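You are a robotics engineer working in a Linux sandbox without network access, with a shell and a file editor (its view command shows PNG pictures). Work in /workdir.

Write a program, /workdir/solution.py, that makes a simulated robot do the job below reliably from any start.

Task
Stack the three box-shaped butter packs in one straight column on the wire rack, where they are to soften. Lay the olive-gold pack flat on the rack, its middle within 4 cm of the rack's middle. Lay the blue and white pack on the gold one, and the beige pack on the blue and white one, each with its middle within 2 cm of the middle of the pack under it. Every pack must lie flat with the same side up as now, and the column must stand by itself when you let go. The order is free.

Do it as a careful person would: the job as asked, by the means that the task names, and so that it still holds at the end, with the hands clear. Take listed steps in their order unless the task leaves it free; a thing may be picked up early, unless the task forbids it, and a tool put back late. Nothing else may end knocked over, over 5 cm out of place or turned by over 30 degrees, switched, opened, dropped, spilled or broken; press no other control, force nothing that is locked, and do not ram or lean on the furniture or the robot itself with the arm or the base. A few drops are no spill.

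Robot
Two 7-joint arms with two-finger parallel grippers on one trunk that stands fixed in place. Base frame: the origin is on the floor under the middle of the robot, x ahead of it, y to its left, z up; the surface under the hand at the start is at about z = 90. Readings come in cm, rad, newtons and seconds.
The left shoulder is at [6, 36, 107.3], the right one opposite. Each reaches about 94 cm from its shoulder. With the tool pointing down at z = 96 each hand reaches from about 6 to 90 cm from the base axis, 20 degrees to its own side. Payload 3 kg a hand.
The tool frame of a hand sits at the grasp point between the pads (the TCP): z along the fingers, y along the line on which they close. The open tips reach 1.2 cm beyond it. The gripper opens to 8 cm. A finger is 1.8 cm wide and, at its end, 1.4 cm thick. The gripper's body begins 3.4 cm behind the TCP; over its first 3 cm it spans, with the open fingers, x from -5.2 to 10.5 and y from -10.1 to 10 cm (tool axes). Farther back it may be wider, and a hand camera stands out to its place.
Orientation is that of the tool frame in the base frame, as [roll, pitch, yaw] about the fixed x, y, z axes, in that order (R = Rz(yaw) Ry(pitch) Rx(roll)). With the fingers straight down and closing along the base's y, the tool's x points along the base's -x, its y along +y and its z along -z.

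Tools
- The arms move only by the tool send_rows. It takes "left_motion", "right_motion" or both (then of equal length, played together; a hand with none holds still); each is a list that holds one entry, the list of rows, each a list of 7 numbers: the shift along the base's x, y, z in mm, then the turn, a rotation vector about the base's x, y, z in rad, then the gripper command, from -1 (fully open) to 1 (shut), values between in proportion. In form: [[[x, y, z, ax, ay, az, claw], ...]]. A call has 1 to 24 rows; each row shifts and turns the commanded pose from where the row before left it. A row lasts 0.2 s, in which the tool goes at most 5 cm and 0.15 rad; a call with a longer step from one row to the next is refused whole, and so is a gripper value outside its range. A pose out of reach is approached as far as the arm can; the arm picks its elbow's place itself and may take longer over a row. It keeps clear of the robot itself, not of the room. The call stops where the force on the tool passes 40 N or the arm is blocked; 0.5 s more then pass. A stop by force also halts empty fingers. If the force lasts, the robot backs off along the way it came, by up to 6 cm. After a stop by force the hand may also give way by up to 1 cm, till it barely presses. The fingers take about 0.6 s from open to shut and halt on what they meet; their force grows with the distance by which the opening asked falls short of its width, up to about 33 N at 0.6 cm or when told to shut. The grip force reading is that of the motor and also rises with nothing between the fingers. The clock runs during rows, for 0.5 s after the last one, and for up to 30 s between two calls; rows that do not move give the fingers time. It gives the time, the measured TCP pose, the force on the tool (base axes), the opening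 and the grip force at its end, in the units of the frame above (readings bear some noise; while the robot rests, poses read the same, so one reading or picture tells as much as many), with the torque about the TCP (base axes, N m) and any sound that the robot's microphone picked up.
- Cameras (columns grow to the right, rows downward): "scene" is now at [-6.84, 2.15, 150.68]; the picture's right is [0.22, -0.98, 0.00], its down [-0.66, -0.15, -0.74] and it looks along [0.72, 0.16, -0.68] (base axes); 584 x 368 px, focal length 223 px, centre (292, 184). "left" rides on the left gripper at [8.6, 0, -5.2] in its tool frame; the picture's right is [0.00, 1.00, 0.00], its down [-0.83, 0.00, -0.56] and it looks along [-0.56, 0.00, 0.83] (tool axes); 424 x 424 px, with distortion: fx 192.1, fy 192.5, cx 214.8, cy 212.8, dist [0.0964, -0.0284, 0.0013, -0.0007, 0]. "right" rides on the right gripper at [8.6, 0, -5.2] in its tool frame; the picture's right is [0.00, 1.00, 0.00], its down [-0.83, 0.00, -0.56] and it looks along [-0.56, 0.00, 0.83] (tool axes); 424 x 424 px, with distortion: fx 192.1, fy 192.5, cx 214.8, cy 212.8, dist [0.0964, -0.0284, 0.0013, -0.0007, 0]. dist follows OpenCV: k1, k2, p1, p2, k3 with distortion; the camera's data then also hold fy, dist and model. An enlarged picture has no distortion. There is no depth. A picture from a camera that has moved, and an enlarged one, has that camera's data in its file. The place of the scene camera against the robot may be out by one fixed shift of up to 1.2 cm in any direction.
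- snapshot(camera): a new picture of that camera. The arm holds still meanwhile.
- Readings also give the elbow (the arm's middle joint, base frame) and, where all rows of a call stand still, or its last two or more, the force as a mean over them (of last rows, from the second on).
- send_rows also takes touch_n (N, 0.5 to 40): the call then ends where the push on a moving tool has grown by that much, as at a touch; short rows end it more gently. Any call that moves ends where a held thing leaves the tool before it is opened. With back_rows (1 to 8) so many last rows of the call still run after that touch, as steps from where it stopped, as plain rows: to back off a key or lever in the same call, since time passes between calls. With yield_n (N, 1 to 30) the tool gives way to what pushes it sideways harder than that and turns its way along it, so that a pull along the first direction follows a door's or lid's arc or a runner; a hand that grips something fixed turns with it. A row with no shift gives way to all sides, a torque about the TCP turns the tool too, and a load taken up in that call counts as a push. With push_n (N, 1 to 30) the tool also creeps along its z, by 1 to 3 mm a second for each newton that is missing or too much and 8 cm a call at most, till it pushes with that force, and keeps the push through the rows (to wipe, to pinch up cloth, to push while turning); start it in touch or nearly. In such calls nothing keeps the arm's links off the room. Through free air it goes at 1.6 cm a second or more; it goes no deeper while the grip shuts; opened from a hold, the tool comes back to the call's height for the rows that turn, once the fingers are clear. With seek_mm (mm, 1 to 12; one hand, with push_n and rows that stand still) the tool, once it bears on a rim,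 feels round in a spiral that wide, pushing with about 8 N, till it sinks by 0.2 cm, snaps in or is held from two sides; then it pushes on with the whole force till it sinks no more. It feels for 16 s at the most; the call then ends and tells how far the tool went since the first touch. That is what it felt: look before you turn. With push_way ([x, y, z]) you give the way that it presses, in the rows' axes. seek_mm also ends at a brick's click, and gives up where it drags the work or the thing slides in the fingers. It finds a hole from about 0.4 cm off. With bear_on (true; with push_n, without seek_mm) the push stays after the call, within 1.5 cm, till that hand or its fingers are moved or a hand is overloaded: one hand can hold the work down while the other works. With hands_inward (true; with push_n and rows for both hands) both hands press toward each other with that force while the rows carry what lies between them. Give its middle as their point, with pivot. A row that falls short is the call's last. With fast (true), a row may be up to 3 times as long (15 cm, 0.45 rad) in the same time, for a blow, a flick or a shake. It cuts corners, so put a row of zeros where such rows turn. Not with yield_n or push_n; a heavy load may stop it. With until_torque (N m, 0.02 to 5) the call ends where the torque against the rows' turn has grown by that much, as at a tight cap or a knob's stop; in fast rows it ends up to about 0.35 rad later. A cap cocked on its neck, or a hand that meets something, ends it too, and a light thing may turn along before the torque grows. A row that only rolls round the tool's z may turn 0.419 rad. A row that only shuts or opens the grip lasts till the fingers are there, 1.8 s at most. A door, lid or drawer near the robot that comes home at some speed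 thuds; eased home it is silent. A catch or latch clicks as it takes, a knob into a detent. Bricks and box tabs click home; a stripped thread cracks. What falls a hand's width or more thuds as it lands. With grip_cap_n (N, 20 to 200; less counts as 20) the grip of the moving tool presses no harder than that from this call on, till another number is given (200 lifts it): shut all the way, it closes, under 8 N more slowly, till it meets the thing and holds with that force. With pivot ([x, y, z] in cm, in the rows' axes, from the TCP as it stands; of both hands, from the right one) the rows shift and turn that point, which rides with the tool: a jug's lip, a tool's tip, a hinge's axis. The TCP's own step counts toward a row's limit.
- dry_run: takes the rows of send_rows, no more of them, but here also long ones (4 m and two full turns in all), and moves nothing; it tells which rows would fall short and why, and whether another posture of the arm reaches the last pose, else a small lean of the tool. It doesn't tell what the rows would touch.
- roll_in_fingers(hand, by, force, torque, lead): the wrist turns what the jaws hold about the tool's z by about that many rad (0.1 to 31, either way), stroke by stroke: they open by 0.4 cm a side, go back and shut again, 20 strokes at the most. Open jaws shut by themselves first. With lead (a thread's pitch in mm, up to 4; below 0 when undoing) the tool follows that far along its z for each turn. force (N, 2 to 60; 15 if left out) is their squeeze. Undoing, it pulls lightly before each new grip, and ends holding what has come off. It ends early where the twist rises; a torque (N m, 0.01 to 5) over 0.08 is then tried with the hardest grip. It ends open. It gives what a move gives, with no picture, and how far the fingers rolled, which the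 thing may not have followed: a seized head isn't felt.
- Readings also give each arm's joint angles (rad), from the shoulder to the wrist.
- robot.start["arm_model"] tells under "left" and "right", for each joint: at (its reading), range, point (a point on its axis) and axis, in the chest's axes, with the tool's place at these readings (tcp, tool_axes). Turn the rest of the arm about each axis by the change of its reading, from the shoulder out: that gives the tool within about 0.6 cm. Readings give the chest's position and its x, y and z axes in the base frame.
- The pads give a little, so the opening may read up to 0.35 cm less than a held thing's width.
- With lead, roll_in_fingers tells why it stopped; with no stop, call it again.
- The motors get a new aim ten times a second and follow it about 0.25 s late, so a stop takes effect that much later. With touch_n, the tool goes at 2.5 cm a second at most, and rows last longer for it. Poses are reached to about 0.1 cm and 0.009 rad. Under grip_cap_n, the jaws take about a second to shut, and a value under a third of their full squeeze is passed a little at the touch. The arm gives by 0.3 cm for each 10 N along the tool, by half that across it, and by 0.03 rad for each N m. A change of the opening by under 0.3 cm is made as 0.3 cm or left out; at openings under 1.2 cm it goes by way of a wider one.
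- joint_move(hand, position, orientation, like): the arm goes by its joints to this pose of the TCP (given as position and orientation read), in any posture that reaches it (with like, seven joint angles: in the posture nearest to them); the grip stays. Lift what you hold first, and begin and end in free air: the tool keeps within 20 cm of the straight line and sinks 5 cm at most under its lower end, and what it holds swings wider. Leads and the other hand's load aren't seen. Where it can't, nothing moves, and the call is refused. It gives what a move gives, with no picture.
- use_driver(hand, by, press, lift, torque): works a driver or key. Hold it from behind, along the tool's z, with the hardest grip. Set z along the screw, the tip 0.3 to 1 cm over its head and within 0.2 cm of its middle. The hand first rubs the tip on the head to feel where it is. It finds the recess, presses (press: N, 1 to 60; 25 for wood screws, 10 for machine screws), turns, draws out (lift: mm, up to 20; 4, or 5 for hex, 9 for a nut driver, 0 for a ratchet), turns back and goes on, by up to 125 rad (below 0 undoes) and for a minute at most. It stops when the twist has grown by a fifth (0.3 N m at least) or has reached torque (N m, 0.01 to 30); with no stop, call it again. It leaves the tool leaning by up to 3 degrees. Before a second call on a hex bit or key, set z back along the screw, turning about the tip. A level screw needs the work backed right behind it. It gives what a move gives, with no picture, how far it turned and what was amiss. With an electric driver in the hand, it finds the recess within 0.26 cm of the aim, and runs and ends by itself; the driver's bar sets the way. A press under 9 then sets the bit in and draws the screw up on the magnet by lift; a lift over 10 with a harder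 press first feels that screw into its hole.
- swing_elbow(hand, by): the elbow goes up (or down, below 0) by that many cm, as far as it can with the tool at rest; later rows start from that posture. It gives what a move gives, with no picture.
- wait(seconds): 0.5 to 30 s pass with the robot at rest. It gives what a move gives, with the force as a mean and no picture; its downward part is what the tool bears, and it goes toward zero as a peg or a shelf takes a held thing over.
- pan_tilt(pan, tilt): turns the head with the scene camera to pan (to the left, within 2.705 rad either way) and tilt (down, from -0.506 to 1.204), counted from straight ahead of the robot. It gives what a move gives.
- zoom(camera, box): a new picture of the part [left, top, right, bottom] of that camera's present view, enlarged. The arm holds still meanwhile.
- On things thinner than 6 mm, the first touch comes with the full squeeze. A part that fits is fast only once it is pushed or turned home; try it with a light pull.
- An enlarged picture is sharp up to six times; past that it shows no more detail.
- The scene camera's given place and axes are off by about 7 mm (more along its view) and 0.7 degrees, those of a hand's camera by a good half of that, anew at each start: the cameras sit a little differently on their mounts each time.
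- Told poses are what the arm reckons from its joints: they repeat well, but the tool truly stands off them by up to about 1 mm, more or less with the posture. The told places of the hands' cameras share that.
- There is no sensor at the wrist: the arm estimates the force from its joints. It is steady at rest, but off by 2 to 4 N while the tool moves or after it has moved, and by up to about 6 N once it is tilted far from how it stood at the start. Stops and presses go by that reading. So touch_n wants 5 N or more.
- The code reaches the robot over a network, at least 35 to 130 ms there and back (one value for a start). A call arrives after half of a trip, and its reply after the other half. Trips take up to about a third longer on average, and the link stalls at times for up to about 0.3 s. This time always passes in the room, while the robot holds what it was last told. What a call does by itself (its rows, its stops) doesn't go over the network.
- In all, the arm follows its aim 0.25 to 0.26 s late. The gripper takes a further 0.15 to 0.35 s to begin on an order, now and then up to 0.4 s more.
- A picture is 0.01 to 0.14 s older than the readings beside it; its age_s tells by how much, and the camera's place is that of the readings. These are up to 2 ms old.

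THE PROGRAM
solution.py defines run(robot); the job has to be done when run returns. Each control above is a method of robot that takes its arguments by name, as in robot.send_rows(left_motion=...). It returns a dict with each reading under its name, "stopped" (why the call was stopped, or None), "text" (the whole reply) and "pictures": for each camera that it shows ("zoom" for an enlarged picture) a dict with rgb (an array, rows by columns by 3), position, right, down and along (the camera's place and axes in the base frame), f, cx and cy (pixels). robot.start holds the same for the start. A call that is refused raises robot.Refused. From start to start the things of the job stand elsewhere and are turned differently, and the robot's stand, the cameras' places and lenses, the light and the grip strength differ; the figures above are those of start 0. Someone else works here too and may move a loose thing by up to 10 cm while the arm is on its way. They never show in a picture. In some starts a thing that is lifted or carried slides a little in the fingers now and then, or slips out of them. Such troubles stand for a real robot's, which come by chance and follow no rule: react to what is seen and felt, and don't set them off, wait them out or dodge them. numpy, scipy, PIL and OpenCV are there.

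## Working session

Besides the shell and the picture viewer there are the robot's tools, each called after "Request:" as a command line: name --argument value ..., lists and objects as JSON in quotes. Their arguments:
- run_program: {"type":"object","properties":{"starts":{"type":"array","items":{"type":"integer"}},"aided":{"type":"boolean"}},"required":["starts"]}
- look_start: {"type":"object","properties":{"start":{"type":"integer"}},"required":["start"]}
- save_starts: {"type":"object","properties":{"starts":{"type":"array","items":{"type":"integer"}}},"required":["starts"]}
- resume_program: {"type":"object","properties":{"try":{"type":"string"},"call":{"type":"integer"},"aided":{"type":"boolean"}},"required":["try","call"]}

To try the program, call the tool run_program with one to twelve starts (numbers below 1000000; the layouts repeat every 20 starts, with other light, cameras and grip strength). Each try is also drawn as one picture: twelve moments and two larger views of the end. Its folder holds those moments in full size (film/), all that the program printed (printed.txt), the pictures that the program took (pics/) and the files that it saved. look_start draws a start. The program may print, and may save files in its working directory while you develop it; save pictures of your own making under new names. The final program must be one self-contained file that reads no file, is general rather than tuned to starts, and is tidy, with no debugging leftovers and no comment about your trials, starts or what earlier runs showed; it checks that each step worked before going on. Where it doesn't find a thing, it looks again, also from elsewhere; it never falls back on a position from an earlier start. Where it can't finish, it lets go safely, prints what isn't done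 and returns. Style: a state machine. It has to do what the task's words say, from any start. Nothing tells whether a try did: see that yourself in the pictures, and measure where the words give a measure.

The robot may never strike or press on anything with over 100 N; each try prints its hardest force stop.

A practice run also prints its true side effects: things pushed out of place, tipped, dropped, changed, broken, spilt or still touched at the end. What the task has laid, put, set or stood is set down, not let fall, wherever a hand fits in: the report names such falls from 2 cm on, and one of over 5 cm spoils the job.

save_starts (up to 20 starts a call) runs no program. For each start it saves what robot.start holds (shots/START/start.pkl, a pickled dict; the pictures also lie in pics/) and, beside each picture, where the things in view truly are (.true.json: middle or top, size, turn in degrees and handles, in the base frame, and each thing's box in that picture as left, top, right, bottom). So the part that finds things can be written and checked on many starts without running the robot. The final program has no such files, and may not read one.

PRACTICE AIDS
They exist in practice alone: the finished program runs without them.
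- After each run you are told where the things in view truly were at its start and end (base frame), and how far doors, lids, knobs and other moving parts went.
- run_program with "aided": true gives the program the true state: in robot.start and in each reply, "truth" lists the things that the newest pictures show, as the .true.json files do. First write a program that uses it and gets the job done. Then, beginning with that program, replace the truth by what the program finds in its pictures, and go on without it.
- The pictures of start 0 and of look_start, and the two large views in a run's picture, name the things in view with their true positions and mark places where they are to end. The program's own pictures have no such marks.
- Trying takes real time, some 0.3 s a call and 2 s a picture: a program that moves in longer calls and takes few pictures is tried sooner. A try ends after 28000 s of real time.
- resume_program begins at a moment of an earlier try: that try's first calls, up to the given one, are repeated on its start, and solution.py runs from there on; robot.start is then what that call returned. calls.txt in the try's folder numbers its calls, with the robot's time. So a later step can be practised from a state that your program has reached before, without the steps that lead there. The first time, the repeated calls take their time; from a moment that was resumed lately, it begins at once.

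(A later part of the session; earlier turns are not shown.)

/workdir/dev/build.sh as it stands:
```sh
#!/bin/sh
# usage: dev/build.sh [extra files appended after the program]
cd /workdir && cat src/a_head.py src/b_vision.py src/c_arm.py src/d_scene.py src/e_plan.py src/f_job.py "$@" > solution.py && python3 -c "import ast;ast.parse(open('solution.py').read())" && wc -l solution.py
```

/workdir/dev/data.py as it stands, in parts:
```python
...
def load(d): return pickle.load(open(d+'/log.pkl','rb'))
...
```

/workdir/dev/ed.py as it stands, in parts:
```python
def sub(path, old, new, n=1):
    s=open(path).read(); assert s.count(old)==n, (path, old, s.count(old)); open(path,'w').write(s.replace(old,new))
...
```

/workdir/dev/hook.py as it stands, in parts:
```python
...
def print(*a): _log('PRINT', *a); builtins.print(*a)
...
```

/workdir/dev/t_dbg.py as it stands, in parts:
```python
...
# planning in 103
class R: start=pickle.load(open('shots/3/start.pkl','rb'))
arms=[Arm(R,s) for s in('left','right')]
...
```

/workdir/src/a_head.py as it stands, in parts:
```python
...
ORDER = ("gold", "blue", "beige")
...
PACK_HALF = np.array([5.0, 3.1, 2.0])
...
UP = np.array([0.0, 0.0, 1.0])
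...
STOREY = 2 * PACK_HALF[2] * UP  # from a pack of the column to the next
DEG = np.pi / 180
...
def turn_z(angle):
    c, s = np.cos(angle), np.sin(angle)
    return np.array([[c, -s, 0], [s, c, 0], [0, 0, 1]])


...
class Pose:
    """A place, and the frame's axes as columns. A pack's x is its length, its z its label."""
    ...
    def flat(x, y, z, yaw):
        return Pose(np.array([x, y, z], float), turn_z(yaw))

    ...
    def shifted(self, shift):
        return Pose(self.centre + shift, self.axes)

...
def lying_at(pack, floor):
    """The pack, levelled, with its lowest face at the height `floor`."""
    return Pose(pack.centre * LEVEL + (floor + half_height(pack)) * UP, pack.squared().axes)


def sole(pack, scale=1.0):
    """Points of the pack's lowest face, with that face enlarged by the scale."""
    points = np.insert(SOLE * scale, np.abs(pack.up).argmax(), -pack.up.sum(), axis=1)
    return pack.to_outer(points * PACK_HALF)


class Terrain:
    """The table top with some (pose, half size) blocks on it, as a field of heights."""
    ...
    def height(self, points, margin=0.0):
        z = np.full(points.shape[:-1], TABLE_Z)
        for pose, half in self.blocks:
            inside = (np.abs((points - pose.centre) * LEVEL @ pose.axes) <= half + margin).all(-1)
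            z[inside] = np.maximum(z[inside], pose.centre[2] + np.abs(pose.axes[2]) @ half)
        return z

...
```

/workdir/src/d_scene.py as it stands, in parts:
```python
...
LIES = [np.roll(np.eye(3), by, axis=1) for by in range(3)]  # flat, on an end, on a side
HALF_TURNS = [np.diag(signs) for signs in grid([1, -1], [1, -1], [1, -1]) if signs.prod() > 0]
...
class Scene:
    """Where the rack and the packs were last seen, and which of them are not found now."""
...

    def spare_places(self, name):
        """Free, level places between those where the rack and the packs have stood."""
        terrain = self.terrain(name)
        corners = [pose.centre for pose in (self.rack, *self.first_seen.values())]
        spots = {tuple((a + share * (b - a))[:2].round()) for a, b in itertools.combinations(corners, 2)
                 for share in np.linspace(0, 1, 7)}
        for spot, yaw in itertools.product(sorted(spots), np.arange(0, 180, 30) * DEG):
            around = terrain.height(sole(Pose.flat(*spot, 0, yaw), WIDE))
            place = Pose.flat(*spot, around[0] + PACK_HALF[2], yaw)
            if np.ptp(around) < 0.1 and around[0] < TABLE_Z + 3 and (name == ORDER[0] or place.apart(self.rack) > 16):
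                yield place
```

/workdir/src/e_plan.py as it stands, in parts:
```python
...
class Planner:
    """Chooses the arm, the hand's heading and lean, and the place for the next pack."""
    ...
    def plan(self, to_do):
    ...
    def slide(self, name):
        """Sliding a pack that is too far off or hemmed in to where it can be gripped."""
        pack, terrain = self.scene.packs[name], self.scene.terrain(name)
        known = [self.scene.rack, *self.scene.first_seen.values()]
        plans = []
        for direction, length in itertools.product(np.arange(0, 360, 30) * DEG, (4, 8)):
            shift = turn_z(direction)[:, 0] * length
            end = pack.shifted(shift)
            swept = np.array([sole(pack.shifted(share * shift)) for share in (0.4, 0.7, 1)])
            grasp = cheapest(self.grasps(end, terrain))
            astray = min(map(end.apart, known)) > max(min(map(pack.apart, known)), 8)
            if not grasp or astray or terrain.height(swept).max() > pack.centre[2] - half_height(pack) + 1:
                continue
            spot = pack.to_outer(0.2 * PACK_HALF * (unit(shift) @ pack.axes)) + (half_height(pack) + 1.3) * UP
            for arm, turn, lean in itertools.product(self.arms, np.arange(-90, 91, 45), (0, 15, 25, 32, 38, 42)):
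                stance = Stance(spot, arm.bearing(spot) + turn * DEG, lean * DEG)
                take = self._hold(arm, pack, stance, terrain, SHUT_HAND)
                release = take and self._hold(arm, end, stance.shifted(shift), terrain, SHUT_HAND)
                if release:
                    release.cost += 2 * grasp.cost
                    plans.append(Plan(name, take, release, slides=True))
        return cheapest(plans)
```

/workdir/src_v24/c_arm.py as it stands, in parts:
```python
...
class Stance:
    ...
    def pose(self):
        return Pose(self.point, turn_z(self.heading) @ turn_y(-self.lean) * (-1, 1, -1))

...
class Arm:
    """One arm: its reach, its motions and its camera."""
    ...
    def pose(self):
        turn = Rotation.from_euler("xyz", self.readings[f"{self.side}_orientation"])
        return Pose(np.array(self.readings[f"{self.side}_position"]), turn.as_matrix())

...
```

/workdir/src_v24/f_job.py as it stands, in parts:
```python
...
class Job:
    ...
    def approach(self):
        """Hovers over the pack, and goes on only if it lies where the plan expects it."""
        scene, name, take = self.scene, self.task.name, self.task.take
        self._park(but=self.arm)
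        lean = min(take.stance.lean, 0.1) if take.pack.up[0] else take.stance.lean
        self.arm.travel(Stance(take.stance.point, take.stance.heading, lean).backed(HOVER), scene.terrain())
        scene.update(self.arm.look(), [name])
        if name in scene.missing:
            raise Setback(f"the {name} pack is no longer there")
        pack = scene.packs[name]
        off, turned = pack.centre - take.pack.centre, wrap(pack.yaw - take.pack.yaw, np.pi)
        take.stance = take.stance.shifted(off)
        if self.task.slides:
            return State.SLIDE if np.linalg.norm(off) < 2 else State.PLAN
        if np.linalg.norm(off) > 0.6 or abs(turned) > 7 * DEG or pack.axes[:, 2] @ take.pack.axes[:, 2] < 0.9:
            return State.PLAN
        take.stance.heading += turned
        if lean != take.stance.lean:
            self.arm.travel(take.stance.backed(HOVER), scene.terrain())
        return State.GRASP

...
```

```bash
cd /workdir && grep -v '  fit\|parked\|cpu' runs/026_start111/log.txt | cut -c1-230 | awk '/INJECT/,0' | sed 's/.gold.: .([^)]*)., .blue.: .([^)]*)., //' | head -120
```

```text
INJECT beige 6.1 [64.8,12.8,105.7 h89 l10]
PRINT carry: injected drop
 127.3 RECOVER
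      truth [([61.8, 17.6, 93.8], -91.0, 0), ([61.8, 17.7, 97.8], -92.0, 0), ([68.2, 13.3, 94.9], -83.0, 90), ([62.6, 17.9, 90.9], 5.0, 0)]
      truth [([61.8, 17.6, 93.8], -91.0, 0), ([61.8, 17.7, 97.8], -92.0, 0), ([68.2, 13.3, 94.9], -83.0, 90), ([62.6, 17.9, 90.9], 5.0, 0)]
 129.5 SURVEY
      truth [([61.8, 17.6, 93.8], -91.0, 0), ([61.8, 17.7, 97.8], -92.0, 0), ([68.2, 13.3, 94.9], -83.0, 90), ([62.6, 17.9, 90.9], 5.0, 0)]
   pic 23
    print 1.24
    print 1.22
    print 0.43
    {'beige': '(62.9,9.1,96.8 y6 t0 UP+x)'} rack (61.8,17.9,90.9 y5 t0) turn [-0.2  0.2 -0.3] missing set()
 133.7 PLAN
    beige left [62.7,8.6,103.1 h19 l0] -> [58.7,1.7,103.1 h19 l0] onto None slides True cost 0.46
 133.7 APPROACH
      truth [([61.8, 17.6, 93.8], -91.0, 0), ([61.8, 17.7, 97.8], -92.0, 0), ([68.2, 13.3, 94.9], -83.0, 90), ([62.6, 17.9, 90.9], 5.0, 0)]
   pic 24
    print 2.57
    print 2.22
    print 2.61
    print 0.46
    print 0.16
    {'beige': '(67.7,13.4,95.9 y-70 t24 UP-z)'} rack (61.8,17.9,90.9 y5 t0) turn [-0.2  0.2 -0.3] missing set()
 142.9 PLAN
    beige right [68.6,10.4,95.3 h-70 l-45] -> [74.7,-4.9,98.2 h-60 l59] onto None slides False cost 4.00
 142.9 APPROACH
      truth [([61.8, 17.6, 93.8], -91.0, 0), ([61.8, 17.7, 97.8], -92.0, 0), ([68.2, 13.3, 94.9], -83.0, 90), ([62.6, 17.9, 90.9], 5.0, 0)]
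      truth [([61.8, 17.6, 93.8], -91.0, 0), ([61.8, 17.7, 97.8], -92.0, 0), ([68.2, 13.3, 94.9], -83.0, 90), ([62.6, 17.9, 90.9], 5.0, 0)]
   pic 25
    print 0.85
    {'beige': '(67.1,13.7,95.8 y101 t22)'} rack (61.8,17.9,90.9 y5 t0) turn [-0.2  0.2 -0.3] missing set()
 155.7 PLAN
 155.7 INSPECT
      truth [([61.8, 17.6, 93.8], -91.0, 0), ([61.8, 17.7, 97.8], -92.0, 0), ([68.2, 13.3, 94.9], -83.0, 90), ([62.6, 17.9, 90.9], 5.0, 0)]
   pic 26
 161.3 PLAN
    beige left [67.3,13.3,97.5 h-59 l0] -> [61.3,17.7,102.8 h-91 l21] onto blue slides False cost 2.12
 161.3 APPROACH
      truth [([61.8, 17.6, 93.8], -91.0, 0), ([61.8, 17.7, 97.8], -92.0, 0), ([68.2, 13.3, 94.9], -83.0, 90), ([62.6, 17.9, 90.9], 5.0, 0)]
      truth [([61.8, 17.6, 93.8], -91.0, 0), ([61.8, 17.7, 97.8], -92.0, 0), ([68.2, 13.3, 94.9], -83.0, 90), ([62.6, 17.9, 90.9], 5.0, 0)]
   pic 27
    print 0.34
    print 0.05
    print 0.19
    print 0.19
    {'beige': '(68.0,13.8,94.9 y-83 t0 UP+y)'} rack (61.8,17.9,90.9 y5 t0) turn [-0.2  0.2 -0.3] missing set()
 168.9 PLAN
 168.9 INSPECT
      truth [([61.8, 17.6, 93.8], -91.0, 0), ([61.8, 17.7, 97.8], -92.0, 0), ([68.2, 13.3, 94.9], -83.0, 90), ([62.6, 17.9, 90.9], 5.0, 0)]
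   pic 28
 177.4 PLAN
    beige left [68.1,10.2,96.2 h-84 l-45] -> [66.9,-4.4,98.2 h-30 l45] onto None slides False cost 5.47
 177.4 APPROACH
      truth [([61.8, 17.6, 93.8], -91.0, 0), ([61.8, 17.7, 97.8], -92.0, 0), ([68.2, 13.3, 94.9], -83.0, 90), ([62.6, 17.9, 90.9], 5.0, 0)]
   pic 29
    {'beige': '(68.1,14.0,94.9 y-83 t0 UP+y)'} rack (61.8,17.9,90.9 y5 t0) turn [-0.2  0.2 -0.3] missing set()
PRINT plan: the measurements do not settle
 182.6 RECOVER
      truth [([61.8, 17.6, 93.8], -91.0, 0), ([61.8, 17.7, 97.8], -92.0, 0), ([68.2, 13.3, 94.9], -83.0, 90), ([62.6, 17.9, 90.9], 5.0, 0)]
      truth [([61.8, 17.6, 93.8], -91.0, 0), ([61.8, 17.7, 97.8], -92.0, 0), ([68.2, 13.3, 94.9], -83.0, 90), ([62.6, 17.9, 90.9], 5.0, 0)]
 185.4 SURVEY
      truth [([61.8, 17.6, 93.8], -91.0, 0), ([61.8, 17.7, 97.8], -92.0, 0), ([68.2, 13.3, 94.9], -83.0, 90), ([62.6, 17.9, 90.9], 5.0, 0)]
   pic 30
    {'beige': '(68.2,10.4,94.9 y-89 t0 UP+y)'} rack (61.8,17.9,90.9 y5 t0) turn [-0.2  0.2 -0.3] missing set()
 189.5 PLAN
    beige left [68.2,10.4,97.4 h-89 l0] -> [68.0,-5.0,95.6 h-60 l0] onto None slides False cost 1.84
 189.5 APPROACH
      truth [([61.8, 17.6, 93.8], -91.0, 0), ([61.8, 17.7, 97.8], -92.0, 0), ([68.2, 13.3, 94.9], -83.0, 90), ([62.6, 17.9, 90.9], 5.0, 0)]
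   pic 31
    {'beige': '(68.2,13.9,94.9 y-83 t0 UP+y)'} rack (61.8,17.9,90.9 y5 t0) turn [-0.2  0.2 -0.3] missing set()
 194.6 PLAN
 194.6 INSPECT
      truth [([61.8, 17.6, 93.8], -91.0, 0), ([61.8, 17.7, 97.8], -92.0, 0), ([68.2, 13.3, 94.9], -83.0, 90), ([62.6, 17.9, 90.9], 5.0, 0)]
      truth [([61.8, 17.6, 93.8], -91.0, 0), ([61.8, 17.7, 97.8], -92.0, 0), ([68.2, 13.3, 94.9], -83.0, 90), ([62.6, 17.9, 90.9], 5.0, 0)]
   pic 32
 203.0 PLAN
    beige left [68.2,10.1,96.2 h-85 l-45] -> [66.9,-4.3,98.2 h-30 l45] onto None slides False cost 6.63
 203.0 APPROACH
      truth [([61.8, 17.6, 93.8], -91.0, 0), ([61.8, 17.7, 97.8], -92.0, 0), ([68.2, 13.3, 94.9], -83.0, 90), ([62.6, 17.9, 90.9], 5.0, 0)]
      truth [([61.8, 17.6, 93.8], -91.0, 0), ([61.8, 17.7, 97.8], -92.0, 0), ([68.2, 13.3, 94.9], -83.0, 90), ([62.6, 17.9, 90.9], 5.0, 0)]
   pic 33
    {'beige': '(68.1,14.0,94.9 y-82 t0 UP+y)'} rack (61.8,17.9,90.9 y5 t0) turn [-0.2  0.2 -0.3] missing set()
 212.2 PLAN
 212.2 INSPECT
      truth [([61.8, 17.6, 93.8], -91.0, 0), ([61.8, 17.7, 97.8], -92.0, 0), ([68.2, 13.3, 94.9], -83.0, 90), ([62.6, 17.9, 90.9], 5.0, 0)]
   pic 34
 216.2 PLAN
 216.2 INSPECT
 216.2 FINISH
      truth [([61.8, 17.6, 93.8], -91.0, 0), ([61.8, 17.7, 97.8], -92.0, 0), ([68.2, 13.3, 94.9], -83.0, 90), ([62.6, 17.9, 90.9], 5.0, 0)]
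PRINT Not done, still to be stacked: beige.
```

```bash
cd /workdir && grep -v '  fit\|parked\|cpu\|  pic\|  print\|text clock' runs/026_start116/log.txt | cut -c1-230 | grep -A2 'INJECT\|touch_n.: 6' | grep -v '^--' | sed 's/the force on the tool changed.* F / F /'; echo; grep -v '  fit\|parked\|cpu' runs/026_start105/log.txt | cut -c1-200 | awk '/set down at x = 50.1/,/set down at x = 50.0/' | sed 's/, .blue.: .*//' | grep -v 'truth\|PLAN$\|APPROACH' | head -90
```

```text
    send [72.9,12.2,94.1 h-110 l0] {'touch_n': 6} stopped in row 12 (left hand):  F [-0.6, 1.2, -1.5] op 6.19
      truth [([72.9, 11.9, 93.8], -110.0, 0), ([69.0, -10.0, 92.0], -90.0, 0), ([82.0, -10.0, 92.0], -90.0, 0), ([73.6, 12.7, 90.9], -176.0, 0)]
PRINT The gold pack is set down at x = 73.0, y = 12.5.
INJECT blue 13.5 [70.3,-1.3,109.1 h-97 l0]
PRINT carry: injected drop
  65.5 RECOVER
    send [73.2,12.6,98.0 h-108 l10] {'touch_n': 6} stopped in row 11 (left hand):  F [1.0, 1.0, -1.0] op 6.19
      truth [([72.9, 11.8, 93.8], -110.0, 0), ([73.0, 12.0, 97.8], -108.0, 0), ([82.0, -10.0, 92.0], -90.0, 0), ([73.6, 12.7, 90.9], -176.0, 0)]
PRINT The blue pack is set down at x = 73.2, y = 12.6.
INJECT beige 7.4 [75.9,5.2,106.2 h78 l20]
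PRINT carry: injected drop
 141.8 RECOVER
    send [61.0,-9.9,93.4 h120 l20] {'touch_n': 6} stopped in row 11 (right hand):  F [0.5, -1.3, -2.5] op 6.19
      truth [([72.9, 11.8, 93.8], -110.0, 0), ([73.0, 12.0, 97.8], -109.0, 0), ([61.3, -10.4, 92.0], -61.0, 180), ([73.6, 12.7, 90.9], -176.0, 0)]
PRINT The beige pack is set down at x = 61.0, y = -10.0.
    send [62.7,-9.5,98.5 h-60 l45] {'touch_n': 6} stopped in row 11 (right hand):  F [-0.8, 1.1, -1.7] op 6.19
      truth [([72.9, 11.8, 93.8], -110.0, 0), ([73.0, 12.0, 97.8], -109.0, 0), ([62.8, -9.7, 95.0], -147.0, 90), ([73.6, 12.7, 90.9], -176.0, 0)]
PRINT The beige pack is set down at x = 63.0, y = -10.0.
    send [72.8,11.6,102.2 h71 l0] {'touch_n': 6} stopped in row 11 (left hand):  F [0.5, 1.5, 0.3] op 6.19
      truth [([72.9, 11.8, 93.8], -110.0, 0), ([73.0, 12.0, 97.8], -109.0, 0), ([73.0, 12.0, 101.8], 71.0, 0), ([73.6, 12.7, 90.9], -176.0, 0)]
PRINT The beige pack is set down at x = 72.8, y = 11.6.

PRINT The gold pack is set down at x = 50.1, y = -10.0.
  72.2 SURVEY
   pic 12
    print 0.03
    {'gold': '(49.0,-10.2,95.0 y119 t0 UP+x)'
    gold right [49.1,-10.4,98.2 h119 l45] -> [50.0,-6.8,92.2 h90 l-45] onto None slides False cost 2.68
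   pic 13
    print 1.05
    print 1.05
    print 0.23
    print 0.05
    {'gold': '(50.2,-10.9,95.0 y120 t0 UP+x)'
    gold right [50.3,-11.0,98.2 h120 l45] -> [50.0,-6.8,92.2 h90 l-45] onto None slides False cost 2.28
   pic 14
    print 0.14
    print 1.09
    print 1.0
    print 0.24
    print 0.27
    print 0.06
    {'gold': '(50.2,-10.8,95.0 y109 t0 UP+x)'
    gold right [50.3,-11.0,98.2 h109 l45] -> [50.0,-6.8,92.2 h90 l-45] onto None slides False cost 2.27
   pic 15
    print 0.15
    print 1.07
    print 1.06
    print 0.24
    print 0.29
    print 0.06
    print 0.07
    {'gold': '(50.0,-11.0,95.0 y124 t0 UP+x)'
    gold right [50.1,-11.1,98.2 h124 l45] -> [50.0,-6.8,92.2 h90 l-45] onto None slides False cost 2.30
   pic 16
    print 1.02
    print 0.97
    print 0.23
    print 0.23
    print 0.07
    print 0.06
    {'gold': '(50.2,-10.8,95.0 y112 t0 UP+x)'
    gold right [50.3,-11.0,98.2 h112 l45] -> [50.0,-6.8,92.2 h90 l-45] onto None slides False cost 2.28
   pic 17
    print 1.07
    print 1.04
    print 1.03
    print 0.26
    print 0.06
    {'gold': '(50.2,-10.9,95.0 y121 t0 UP+x)'
    gold right [50.3,-11.1,98.2 h121 l45] -> [50.0,-6.8,92.2 h90 l-45] onto None slides False cost 2.29
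   pic 18
    print 0.14
    print 0.98
    print 0.97
    print 0.21
    print 0.24
    print 0.06
    {'gold': '(50.2,-10.9,95.0 y113 t0 UP+x)'
PRINT plan: the measurements do not settle
  98.4 RECOVER
 102.8 SURVEY
   pic 19
    print 0.03
    {'gold': '(48.9,-10.2,95.0 y119 t0 UP+x)'
    gold right [49.0,-10.3,98.2 h119 l45] -> [50.0,-6.8,92.2 h90 l-45] onto None slides False cost 2.68
   pic 20
    print 1.07
    print 1.07
    print 0.25
    print 0.05
    print 0.05
    {'gold': '(50.3,-10.8,95.0 y120 t0 UP+x)'
    gold right [50.4,-11.0,98.2 h120 l45] -> [50.0,-6.8,92.2 h90 l-45] onto None slides False cost 3.28
   pic 21
    print 0.14
    print 1.02
    print 0.97
    print 0.23
    print 0.04
    {'gold': '(50.2,-10.7,95.0 y111 t0 UP+x)'
    gold right [50.3,-10.9,98.2 h111 l45] -> [50.0,-6.8,92.2 h90 l-45] onto None slides False cost 2.27
   pic 22
    print 0.15
    print 1.04
    print 1.03
    print 0.28
    print 0.06
    {'gold': '(50.2,-10.9,95.0 y122 t0 UP+x)'
    gold right [50.3,-11.1,98.2 h122 l45] -> [50.0,-6.8,92.2 h90 l-45] onto None slides False cost 3.29
   pic 23
    print 1.1
```

```bash
cd /workdir && cat > /tmp/e.py <<'EOF'
exec(open('dev/ed.py').read())
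D='src/d_scene.py'; P='src/e_plan.py'; J='src/f_job.py'
sub(D, '''    def spare_places(self, name):
        """Free, level places between those where the rack and the packs have stood."""
        terrain = self.terrain(name)
        corners = [pose.centre for pose in (self.rack, *self.first_seen.values())]
        spots = {tuple((a + share * (b - a))[:2].round()) for a, b in itertools.combinations(corners, 2)
                 for share in np.linspace(0, 1, 7)}
        for spot, yaw in itertools.product(sorted(spots), np.arange(0, 180, 30) * DEG):
''', '''    def known_spots(self):
        """Spots between those where the rack and the packs have stood, and so surely on the table."""
        corners = [pose.centre[:2] for pose in (self.rack, *self.first_seen.values())]
        return np.unique([(a + share * (b - a)).round() for a, b in itertools.combinations(corners, 2)
                          for share in np.linspace(0, 1, 7)], axis=0)

    def spare_places(self, name):
        """Free, level places at the known spots."""
        terrain = self.terrain(name)
        for spot, yaw in itertools.product(self.known_spots(), np.arange(0, 180, 30) * DEG):
''')
sub(P, '''        known = [self.scene.rack, *self.scene.first_seen.values()]
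        plans = []
''', '''        known, plans = self.scene.known_spots(), []

        def outside(pose):
            return np.linalg.norm(known - pose.centre[:2], axis=1).min()

''')
sub(P, '''min(map(end.apart, known)) > max(min(map(pack.apart, known)), 8)''', '''outside(end) > max(outside(pack), 8)''')
sub(J, '''        if np.linalg.norm(off) > 0.6 or abs(turned) > 7 * DEG or pack.axes[:, 2] @ take.pack.axes[:, 2] < 0.9:
''', '''        if pack.tumbled:  # its heading shows less well, so plan and picture are averaged
            turned /= 2
        if np.linalg.norm(off) > 0.6 or abs(turned) > 7 * DEG or pack.axes[:, 2] @ take.pack.axes[:, 2] < 0.9:
''')
EOF
python3 /tmp/e.py; cat > /tmp/t2.py <<'EOF'
import sys; sys.path.insert(0,'dev')
from common import *
class R: pass
r=R(); r.start=pickle.load(open(sorted(glob.glob('shots/*/start.pkl'))[0],'rb'))
arms=[Arm(r,s) for s in('left','right')]
S=lambda s:f'[{s.point[0]:.1f},{s.point[1]:.1f},{s.point[2]:.1f} h{s.heading/DEG:.0f} l{s.lean/DEG:.0f}]'
rng=np.random.default_rng(0); n=0; bad=0; kinds=Counter()
for trial in range(120):
    s=Scene(); x0=rng.choice([46,51,56]); y0=rng.choice([-5,-10]); s.rack=Pose.flat(x0+rng.uniform(8,22),y0+rng.uniform(21,26),90.9,rng.uniform(-.15,.15)); s.missing=set()
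    s.first_seen={k:Pose.flat(x0+13*i,y0,92,np.pi/2) for i,k in enumerate(ORDER)}
    g=Pose.flat(*s.rack.centre[:2],93.8,np.pi/2); s.packs={'gold':g,'blue':g.shifted(STOREY)}
    while True:
        a=rng.uniform(-np.pi,0.3); c=g.centre+turn_z(a)[:,0]*rng.uniform(6,11)
        p=lying_at(Pose(c,turn_z(rng.normal(np.pi/2,.3))@LIES[rng.integers(3)]@HALF_TURNS[rng.integers(4)]),91.8)
        if Terrain([(g,PACK_HALF)]).height(sole(p),0.2).max()<91: break
    s.packs['beige']=p; t=Planner(s,arms).plan(['beige']); kinds['none' if not t else 'slide' if t.slides else 'grasp']+=1
    if not t: print((p.centre-g.centre).round(1),round(p.yaw/DEG),p.up,g.centre.round())
print(kinds)
EOF
export OMP_NUM_THREADS=1; time python3 /tmp/t2.py; SRC=src_v24 python3 - <<'EOF' | tail -1
exec(open('/tmp/t2.py').read().replace('class R:','STOREY=4*UP\nclass R:'))
EOF
```

```text
[ 7.4 -4.4  0. ] 102 [0. 0. 1.] [72. 16. 94.]
[ 9.1 -1.4  0. ] 55 [0. 0. 1.] [71. 16. 94.]
[9.5 2.7 0. ] -111 [-0. -0. -1.] [76. 18. 94.]
[7.4 2.2 0. ] -82 [-0. -0. -1.] [67. 11. 94.]
[ 9.9 -2.1  0. ] -86 [-0. -0. -1.] [74. 19. 94.]
[ 7.6 -2.5  0. ] -95 [-0. -0. -1.] [75. 12. 94.]
[7.9 1.9 0. ] 112 [0. 0. 1.] [67. 18. 94.]
[9.5 1.4 0. ] -93 [0. 0. 1.] [70. 13. 94.]
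[ 8.1 -1.5  0. ] -90 [0. 0. 1.] [77. 15. 94.]
[9.5 2.3 0. ] 110 [-0. -0. -1.] [74. 16. 94.]
[ 9.5 -0.2  1.1] 15 [-0. -1. -0.] [76. 12. 94.]
Counter({'grasp': 72, 'slide': 37, 'none': 11})
Counter({'grasp': 72, 'none': 29, 'slide': 19})
real	0m21.811s
user	0m21.699s
sys	0m0.056s
```

```bash
cd /workdir && sed -i 's/np.arange(0, 360, 30) \* DEG, (4, 8))/np.arange(0, 360, 30) * DEG, (4, 8, 12))/; s/for share in (0.4, 0.7, 1)\])/for share in np.arange(length, 1, -1.5) \/ length])/' src/e_plan.py && sed -n '/def slide/,$p' src/e_plan.py; export OMP_NUM_THREADS=1; time python3 /tmp/t2.py; cat dev/t_plan.py | head -40
```

```text
    def slide(self, name):
        """Sliding a pack that is too far off or hemmed in to where it can be gripped."""
        pack, terrain = self.scene.packs[name], self.scene.terrain(name)
        known, plans = self.scene.known_spots(), []

        def outside(pose):
            return np.linalg.norm(known - pose.centre[:2], axis=1).min()

        for direction, length in itertools.product(np.arange(0, 360, 30) * DEG, (4, 8, 12)):
            shift = turn_z(direction)[:, 0] * length
            end = pack.shifted(shift)
            swept = np.array([sole(pack.shifted(share * shift)) for share in np.arange(length, 1, -1.5) / length])
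            grasp = cheapest(self.grasps(end, terrain))
            astray = outside(end) > max(outside(pack), 8)
            if not grasp or astray or terrain.height(swept).max() > pack.centre[2] - half_height(pack) + 1:
                continue
            spot = pack.to_outer(0.2 * PACK_HALF * (unit(shift) @ pack.axes)) + (half_height(pack) + 1.3) * UP
            for arm, turn, lean in itertools.product(self.arms, np.arange(-90, 91, 45), (0, 15, 25, 32, 38, 42)):
                stance = Stance(spot, arm.bearing(spot) + turn * DEG, lean * DEG)
                take = self._hold(arm, pack, stance, terrain, SHUT_HAND)
                release = take and self._hold(arm, end, stance.shifted(shift), terrain, SHUT_HAND)
                if release:
                    release.cost += 2 * grasp.cost
                    plans.append(Plan(name, take, release, slides=True))
        return cheapest(plans)
[ 7.4 -4.4  0. ] 102 [0. 0. 1.] [72. 16. 94.]
[9.5 2.7 0. ] -111 [-0. -0. -1.] [76. 18. 94.]
[ 9.9 -2.1  0. ] -86 [-0. -0. -1.] [74. 19. 94.]
[ 7.6 -2.5  0. ] -95 [-0. -0. -1.] [75. 12. 94.]
[7.9 1.9 0. ] 112 [0. 0. 1.] [67. 18. 94.]
[9.5 1.4 0. ] -93 [0. 0. 1.] [70. 13. 94.]
[ 8.1 -1.5  0. ] -90 [0. 0. 1.] [77. 15. 94.]
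[9.5 2.3 0. ] 110 [-0. -0. -1.] [74. 16. 94.]
[ 9.5 -0.2  1.1] 15 [-0. -1. -0.] [76. 12. 94.]
Counter({'grasp': 72, 'slide': 39, 'none': 9})
from common import *
import json,sys,collections
class Fake:
    def __init__(s,n): s.start=pickle.load(open(f'shots/{n}/start.pkl','rb'))
def layout(n):
    T=json.load(open(sorted(glob.glob(f'shots/{n}/pics/*scene*.true.json'))[0]))['things']
    P=sorted([tp(t) for t in T if t['name']=='butter pack'],key=lambda p:p.centre[0]); r=[tp(t) for t in T if t['name']=='cooling rack' and 'centre' in t][0]
    return dict(zip(ORDER,P)),r
def play(robot,packs,rack,who,shift):
    arms=[Arm(robot,s) for s in('left','right')]
    for a in arms: a.readings={**a.readings,a.side+'_position':a.home.point}
    sc=Scene(); sc.rack=rack; sc.packs=dict(packs); sc.first_seen=dict(packs); sc.missing=set(); pl=Planner(sc,arms); log=[]; moved=False
    for i in range(10):
        td=sc.to_do()
        if not td: return True,log
        if td[0]==who and not moved:
            moved=True; p=sc.packs[who].shifted(shift)
            if sc.terrain(who).height(p.to_outer(SOLE),0.7).max()>90.1: return None,log
            sc.packs[who]=p
        t=pl.plan(td)
        if not t: return False,log+[('stuck',td[0],sc.packs[td[0]].centre[:2].round(1))]
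        log.append(t.name[:2]+('S' if t.slides else '')); sc.packs[t.name]=t.release.pack
    return False,log
def one(n):
    packs,rack=layout(n); robot=Fake(n); R=[]; rng=np.random.default_rng(n)
    for who in ORDER:
        for a in np.arange(0,360,30)*DEG:
            sh=turn_z(a+rng.uniform(-.26,.26))[:,0]*rng.uniform(5,10); ok,log=play(robot,packs,rack,who,sh)
            if ok is not None: R.append((n,who,sh[:2].round(1),ok,log))
    return R
if __name__=='__main__':
    R=sum(mp.Pool(2).map(one,range(20),1),[]); print(len(R),'cases',sum(not r[3] for r in R),'stuck', collections.Counter(len(r[4]) for r in R), 'slides',sum(any('S' in str(x) for x in r[4]) for r in R))
    for r in R:
        if not r[3]: print(*r)
real	0m25.989s
user	0m25.933s
sys	0m0.052s
```

```bash
cd /workdir && export OMP_NUM_THREADS=1; time python3 dev/t_plan.py | cut -c1-200; dev/build.sh dev/hook.py dev/inj_now.py
```

```text
1428 solution.pymultiprocessing.pool.RemoteTraceback: 
"""
Traceback (most recent call last):
  File "/workdir/dev/t_plan.py", line 28, in one
    sh=turn_z(a+rng.uniform(-.26,.26))[:,0]*rng.uniform(5,10); ok,log=play(robot,packs,rack,who,sh)
                                                                      ~~~~^^^^^^^^^^^^^^^^^^^^^^^^^
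  File "/workdir/dev/t_plan.py", line 18, in play
    if sc.terrain(who).height(p.to_outer(SOLE),0.7).max()>90.1: return None,log
                              ~~~~~~~~~~^^^^^^
  File "<string>", line 102, in to_outer
ValueError: matmul: Input operand 1 has a mismatch in its core dimension 0, with gufunc signature (n?,k),(k,m?)->(n?,m?) (size 3 is different from 2)
"""

The above exception was the direct cause of the following exception:

Traceback (most recent call last):
  File "/workdir/dev/t_plan.py", line 32, in <module>
    R=sum(mp.Pool(2).map(one,range(20),1),[]); print(len(R),'cases',sum(not r[3] for r in R),'stuck', collections.Counter(len(r[4]) for r in R), 'slides',sum(any('S' in str(x) for x in r[4]) for r in R))
          ~~~~~~~~~~~~~~^^^^^^^^^^^^^^^^^
ValueError: matmul: Input operand 1 has a mismatch in its core dimension 0, with gufunc signature (n?,k),(k,m?)->(n?,m?) (size 3 is different from 2)

real	0m0.428s
user	0m0.265s
sys	0m0.052s
```

Request:
run_program --starts '[111,105,108,114]' --aided true

```text
start 111: the program ran to its end; ended at 371 s after 173 calls; force stops 0; side effects: none; picture: runs/027_start111/film.png
truly, at the start (base frame, cm): butter pack middle [51.0, -5.0, 92.0], turned -90.0 degrees; cooling rack top [62.6, 17.9, 91.8], turned 5.0 degrees; butter pack middle [64.0, -5.0, 92.0], turned -90.0 degrees; butter pack middle [77.0, -5.0, 92.0], turned -90.0 degrees; cooling rack middle [62.6, 17.9, 90.9], turned 5.0 degrees; clear cake box middle [55.2, 46.2, 91.8], turned -60.0 degrees; cake box lid middle [69.1, 54.2, 94.3], turned to 162.0 degrees (shut 0.0, open 162.0); pumpkin cake middle [82.3, 50.3, 92.5]
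truly, at the end (base frame, cm): butter pack middle [61.7, 17.3, 93.8], turned -90.0 degrees; butter pack middle [61.7, 17.4, 97.8], turned -91.0 degrees; butter pack middle [61.7, 17.3, 101.8], turned -89.0 degrees; clear cake box middle [55.2, 46.2, 91.8], turned -60.0 degrees; cooling rack middle [62.6, 17.9, 90.9], turned 5.0 degrees; cake box lid middle [69.1, 54.2, 94.3], turned to 162.0 degrees (shut 0.0, open 162.0); pumpkin cake middle [82.3, 50.3, 92.5]
truly, parts that move: cake box lid turns from 0 (shut) to 162 (open) degrees: 162 at the start, 162 to 162 on the way, 162 at the end
carry: stopped in row 8 (left hand): the held thing left the tool; the commanded pose is now the measured one
The gold pack is set down at x = 61.7, y = 17.8.
The blue pack is set down at x = 61.7, y = 17.9.
carry: injected drop
Sliding the beige pack to where it can be gripped.
plan: the measurements do not settle
The beige pack is set down at x = 69.9, y = -5.0.
carry: stopped in row 18 (right hand): the held thing left the tool; the commanded pose is now the measured one
carry: stopped in row 7 (left hand): the held thing left the tool; the commanded pose is now the measured one
The beige pack is set down at x = 51.0, y = -5.0.
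carry: stopped in row 8 (right hand): the held thing left the tool; the commanded pose is now the measured one
The beige pack is set down at x = 61.9, y = 17.0.
The column stands on the rack.

start 105: the program ran to its end; ended at 369 s after 185 calls; force stops 0; side effects: none; picture: runs/027_start105/film.png
truly, at the start (base frame, cm): butter pack middle [51.0, -10.0, 92.0], turned -90.0 degrees; cooling rack top [69.7, 13.8, 91.8], turned 173.0 degrees; butter pack middle [64.0, -10.0, 92.0], turned -90.0 degrees; butter pack middle [77.0, -10.0, 92.0], turned -90.0 degrees; cooling rack middle [69.7, 13.8, 90.9], turned 173.0 degrees; clear cake box middle [55.2, 41.2, 91.8], turned -60.0 degrees; cake box lid middle [69.0, 49.2, 94.3], turned to 162.0 degrees (shut 0.0, open 162.0); pumpkin cake middle [82.3, 45.3, 92.5]
truly, at the end (base frame, cm): butter pack middle [69.0, 14.5, 93.8], turned 91.0 degrees; cooling rack top [69.7, 13.8, 91.8], turned 173.0 degrees; butter pack middle [69.1, 14.4, 97.8], turned -87.0 degrees; butter pack middle [69.2, 14.5, 101.8], turned -87.0 degrees; clear cake box middle [55.2, 41.2, 91.8], turned -60.0 degrees; cake box lid middle [69.0, 49.2, 94.3], turned to 162.0 degrees (shut 0.0, open 162.0); cooling rack middle [69.7, 13.8, 90.9], turned 173.0 degrees; pumpkin cake middle [82.3, 45.3, 92.5]; paper square middle [83.2, 47.1, 90.1], its own corners [[78.4, 55.8, 90.0], [74.0, 43.9, 90.0], [88.7, 37.8, 90.0], [89.0, 51.8, 90.5]], 100% lying open
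truly, parts that move: cake box lid turns from 0 (shut) to 162 (open) degrees: 162 at the start, 162 to 162 on the way, 162 at the end
carry: injected drop
The gold pack is set down at x = 50.0, y = -10.0.
The gold pack is set down at x = 50.0, y = -9.9.
The gold pack is set down at x = 69.0, y = 14.1.
The blue pack is set down at x = 69.1, y = 14.2.
carry: injected drop
plan: the measurements do not settle
The beige pack is set down at x = 61.0, y = -10.0.
The beige pack is set down at x = 61.1, y = -10.1.
The beige pack is set down at x = 55.1, y = -10.0.
The beige pack is set down at x = 69.2, y = 14.3.
The column stands on the rack.

start 108: the program ran to its end; ended at 295 s after 151 calls; force stops 0; side effects: none; picture: runs/027_start108/film.png
truly, at the start (base frame, cm): butter pack middle [46.0, -5.0, 92.0], turned -90.0 degrees; cooling rack top [58.9, 17.9, 91.8], turned 4.0 degrees; butter pack middle [59.0, -5.0, 92.0], turned -90.0 degrees; butter pack middle [72.0, -5.0, 92.0], turned -90.0 degrees; cooling rack middle [58.9, 17.9, 90.9], turned 4.0 degrees; clear cake box middle [50.2, 46.2, 91.8], turned -60.0 degrees; cake box lid middle [64.1, 54.2, 94.3], turned to 162.0 degrees (shut 0.0, open 162.0)
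truly, at the end (base frame, cm): butter pack middle [58.5, 18.1, 93.8], turned -89.0 degrees; cooling rack top [58.9, 17.9, 91.8], turned 4.0 degrees; butter pack middle [58.6, 18.1, 97.8], turned 91.0 degrees; butter pack middle [58.7, 18.1, 101.8], turned 92.0 degrees; clear cake box middle [50.2, 46.2, 91.8], turned -60.0 degrees; cake box lid middle [64.1, 54.2, 94.3], turned to 162.0 degrees (shut 0.0, open 162.0); cooling rack middle [58.9, 17.9, 90.9], turned 4.0 degrees; pumpkin cake middle [77.3, 50.3, 92.5]; paper square middle [78.3, 52.0, 90.1], its own corners [[73.4, 60.8, 90.0], [69.0, 48.9, 90.0], [83.7, 42.8, 90.0], [84.0, 56.7, 90.5]], 100% lying open
truly, parts that move: cake box lid turns from 0 (shut) to 162 (open) degrees: 162 at the start, 162 to 162 on the way, 162 at the end
The gold pack is set down at x = 58.5, y = 17.8.
carry: injected drop
The blue pack is set down at x = 61.1, y = -5.0.
The blue pack is set down at x = 59.0, y = -5.1.
The blue pack is set down at x = 50.0, y = -4.9.
carry: stopped in row 5 (left hand): the held thing left the tool; the commanded pose is now the measured one
The blue pack is set down at x = 58.6, y = 17.6.
carry: injected drop
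carry: stopped in row 5 (right hand): the held thing left the tool; the commanded pose is now the measured one
The beige pack is set down at x = 58.7, y = 17.6.
The column stands on the rack.

start 114: the program ran to its end; ended at 252 s after 117 calls; force stops 0; side effects: none; picture: runs/027_start114/film.png
truly, at the start (base frame, cm): butter pack middle [51.0, -5.0, 92.0], turned -90.0 degrees; cooling rack top [63.0, 17.6, 91.8], turned 6.0 degrees; butter pack middle [64.0, -5.0, 92.0], turned -90.0 degrees; butter pack middle [77.0, -5.0, 92.0], turned -90.0 degrees; cooling rack middle [63.0, 17.6, 90.9], turned 6.0 degrees; clear cake box middle [55.2, 46.2, 91.8], turned -60.0 degrees
truly, at the end (base frame, cm): butter pack middle [62.1, 17.5, 93.8], turned -91.0 degrees; butter pack middle [61.8, 17.2, 97.8], turned -91.0 degrees; butter pack middle [61.8, 17.2, 101.8], turned 89.0 degrees; clear cake box middle [55.2, 46.2, 91.8], turned -60.0 degrees; cooling rack middle [63.0, 17.6, 90.9], turned 6.0 degrees; cake box lid middle [69.1, 54.2, 94.3], turned to 162.0 degrees (shut 0.0, open 162.0); pumpkin cake middle [82.3, 50.3, 92.5]
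truly, parts that move: cake box lid turns from 0 (shut) to 162 (open) degrees: 162 at the start, 162 to 162 on the way, 162 at the end
The gold pack is set down at x = 62.1, y = 17.4.
carry: injected drop
grasp: the blue pack is not squarely between the fingers
The blue pack is set down at x = 61.8, y = 17.7.
carry: injected drop
The beige pack is set down at x = 72.0, y = -5.0.
The beige pack is set down at x = 60.0, y = -4.9.
The beige pack is set down at x = 61.8, y = 17.3.
The column stands on the rack.
```

```bash
cd /workdir && export OMP_NUM_THREADS=1; for d in runs/026_* runs/027_*; do echo $d $(grep truth $d/log.txt | tail -1 | cut -c1-150); done; sed -i 's/p.to_outer(SOLE)/sole(p)/' dev/t_plan.py; time python3 dev/t_plan.py | cut -c1-200
```

```text
runs/026_start102 truth [([70.4, 19.7, 93.8], -88.0, 0), ([70.5, 19.9, 97.8], -88.0, 0), ([70.5, 19.9, 101.8], 92.0, 0), ([71.1, 18.9, 90.9], -177.0, 0)]
runs/026_start105 truth [([68.8, 14.1, 93.8], 91.0, 0), ([68.9, 14.1, 97.8], -89.0, 0), ([68.9, 14.2, 101.8], 91.0, 0), ([69.7, 13.8, 90.9], 173.0, 0)]
runs/026_start107 truth [([68.6, 15.4, 93.8], 89.0, 0), ([68.6, 15.6, 97.8], -90.0, 0), ([68.4, 15.4, 101.8], -86.0, 0), ([69.6, 15.6, 90.9], 176.0, 0)]
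runs/026_start110 truth [([67.3, 14.0, 93.8], -100.0, 0), ([67.4, 14.2, 97.8], -104.0, 0), ([67.3, 14.0, 101.8], -103.0, 0), ([67.5, 13.6, 90.9], 169.0, 0)]
runs/026_start111 truth [([61.8, 17.6, 93.8], -91.0, 0), ([61.8, 17.7, 97.8], -92.0, 0), ([68.2, 13.3, 94.9], -83.0, 90), ([62.6, 17.9, 90.9], 5.0, 0)]
runs/026_start116 truth [([72.9, 11.8, 93.8], -110.0, 0), ([73.0, 12.0, 97.8], -109.0, 0), ([73.0, 12.0, 101.8], 71.0, 0), ([73.6, 12.7, 90.9], -176.0, 0)]
runs/027_start105 truth [([69.0, 14.5, 93.8], 91.0, 0), ([69.1, 14.4, 97.8], -87.0, 0), ([69.2, 14.5, 101.8], -87.0, 0), ([69.7, 13.8, 90.9], 173.0, 0)]
runs/027_start108 truth [([58.5, 18.1, 93.8], -89.0, 0), ([58.6, 18.1, 97.8], 91.0, 0), ([58.7, 18.1, 101.8], 92.0, 0), ([58.9, 17.9, 90.9], 4.0, 0)]
runs/027_start111 truth [([61.7, 17.3, 93.8], -90.0, 0), ([61.7, 17.4, 97.8], -91.0, 0), ([61.7, 17.3, 101.8], -89.0, 0), ([62.6, 17.9, 90.9], 5.0, 0)]
runs/027_start114 truth [([62.1, 17.5, 93.8], -91.0, 0), ([61.8, 17.2, 97.8], -91.0, 0), ([61.8, 17.2, 101.8], 89.0, 0), ([63.0, 17.6, 90.9], 6.0, 0)]
469 cases 0 stuck Counter({3: 346, 4: 114, 5: 9}) slides 80
real	0m59.870s
user	1m55.329s
sys	0m0.088s
```

```bash
cd /workdir && dev/build.sh && cp -r src src_final && awk 'length>120{print "long: "FNR}' solution.py; grep -n 'open(\|truth\|pickle\|_log\|inject' solution.py; grep -n '^import\|^from' solution.py; tail -4 solution.py; md5sum solution.py
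```

```text
1334 solution.py
9:import itertools
10:from collections import Counter
11:from dataclasses import dataclass
12:from enum import Enum, auto
14:import cv2
15:import numpy as np
16:from scipy.spatial.transform import Rotation


def run(robot):
    Job(robot).run()
48a739709041655a17f1a889fe4f6f30  solution.py
```

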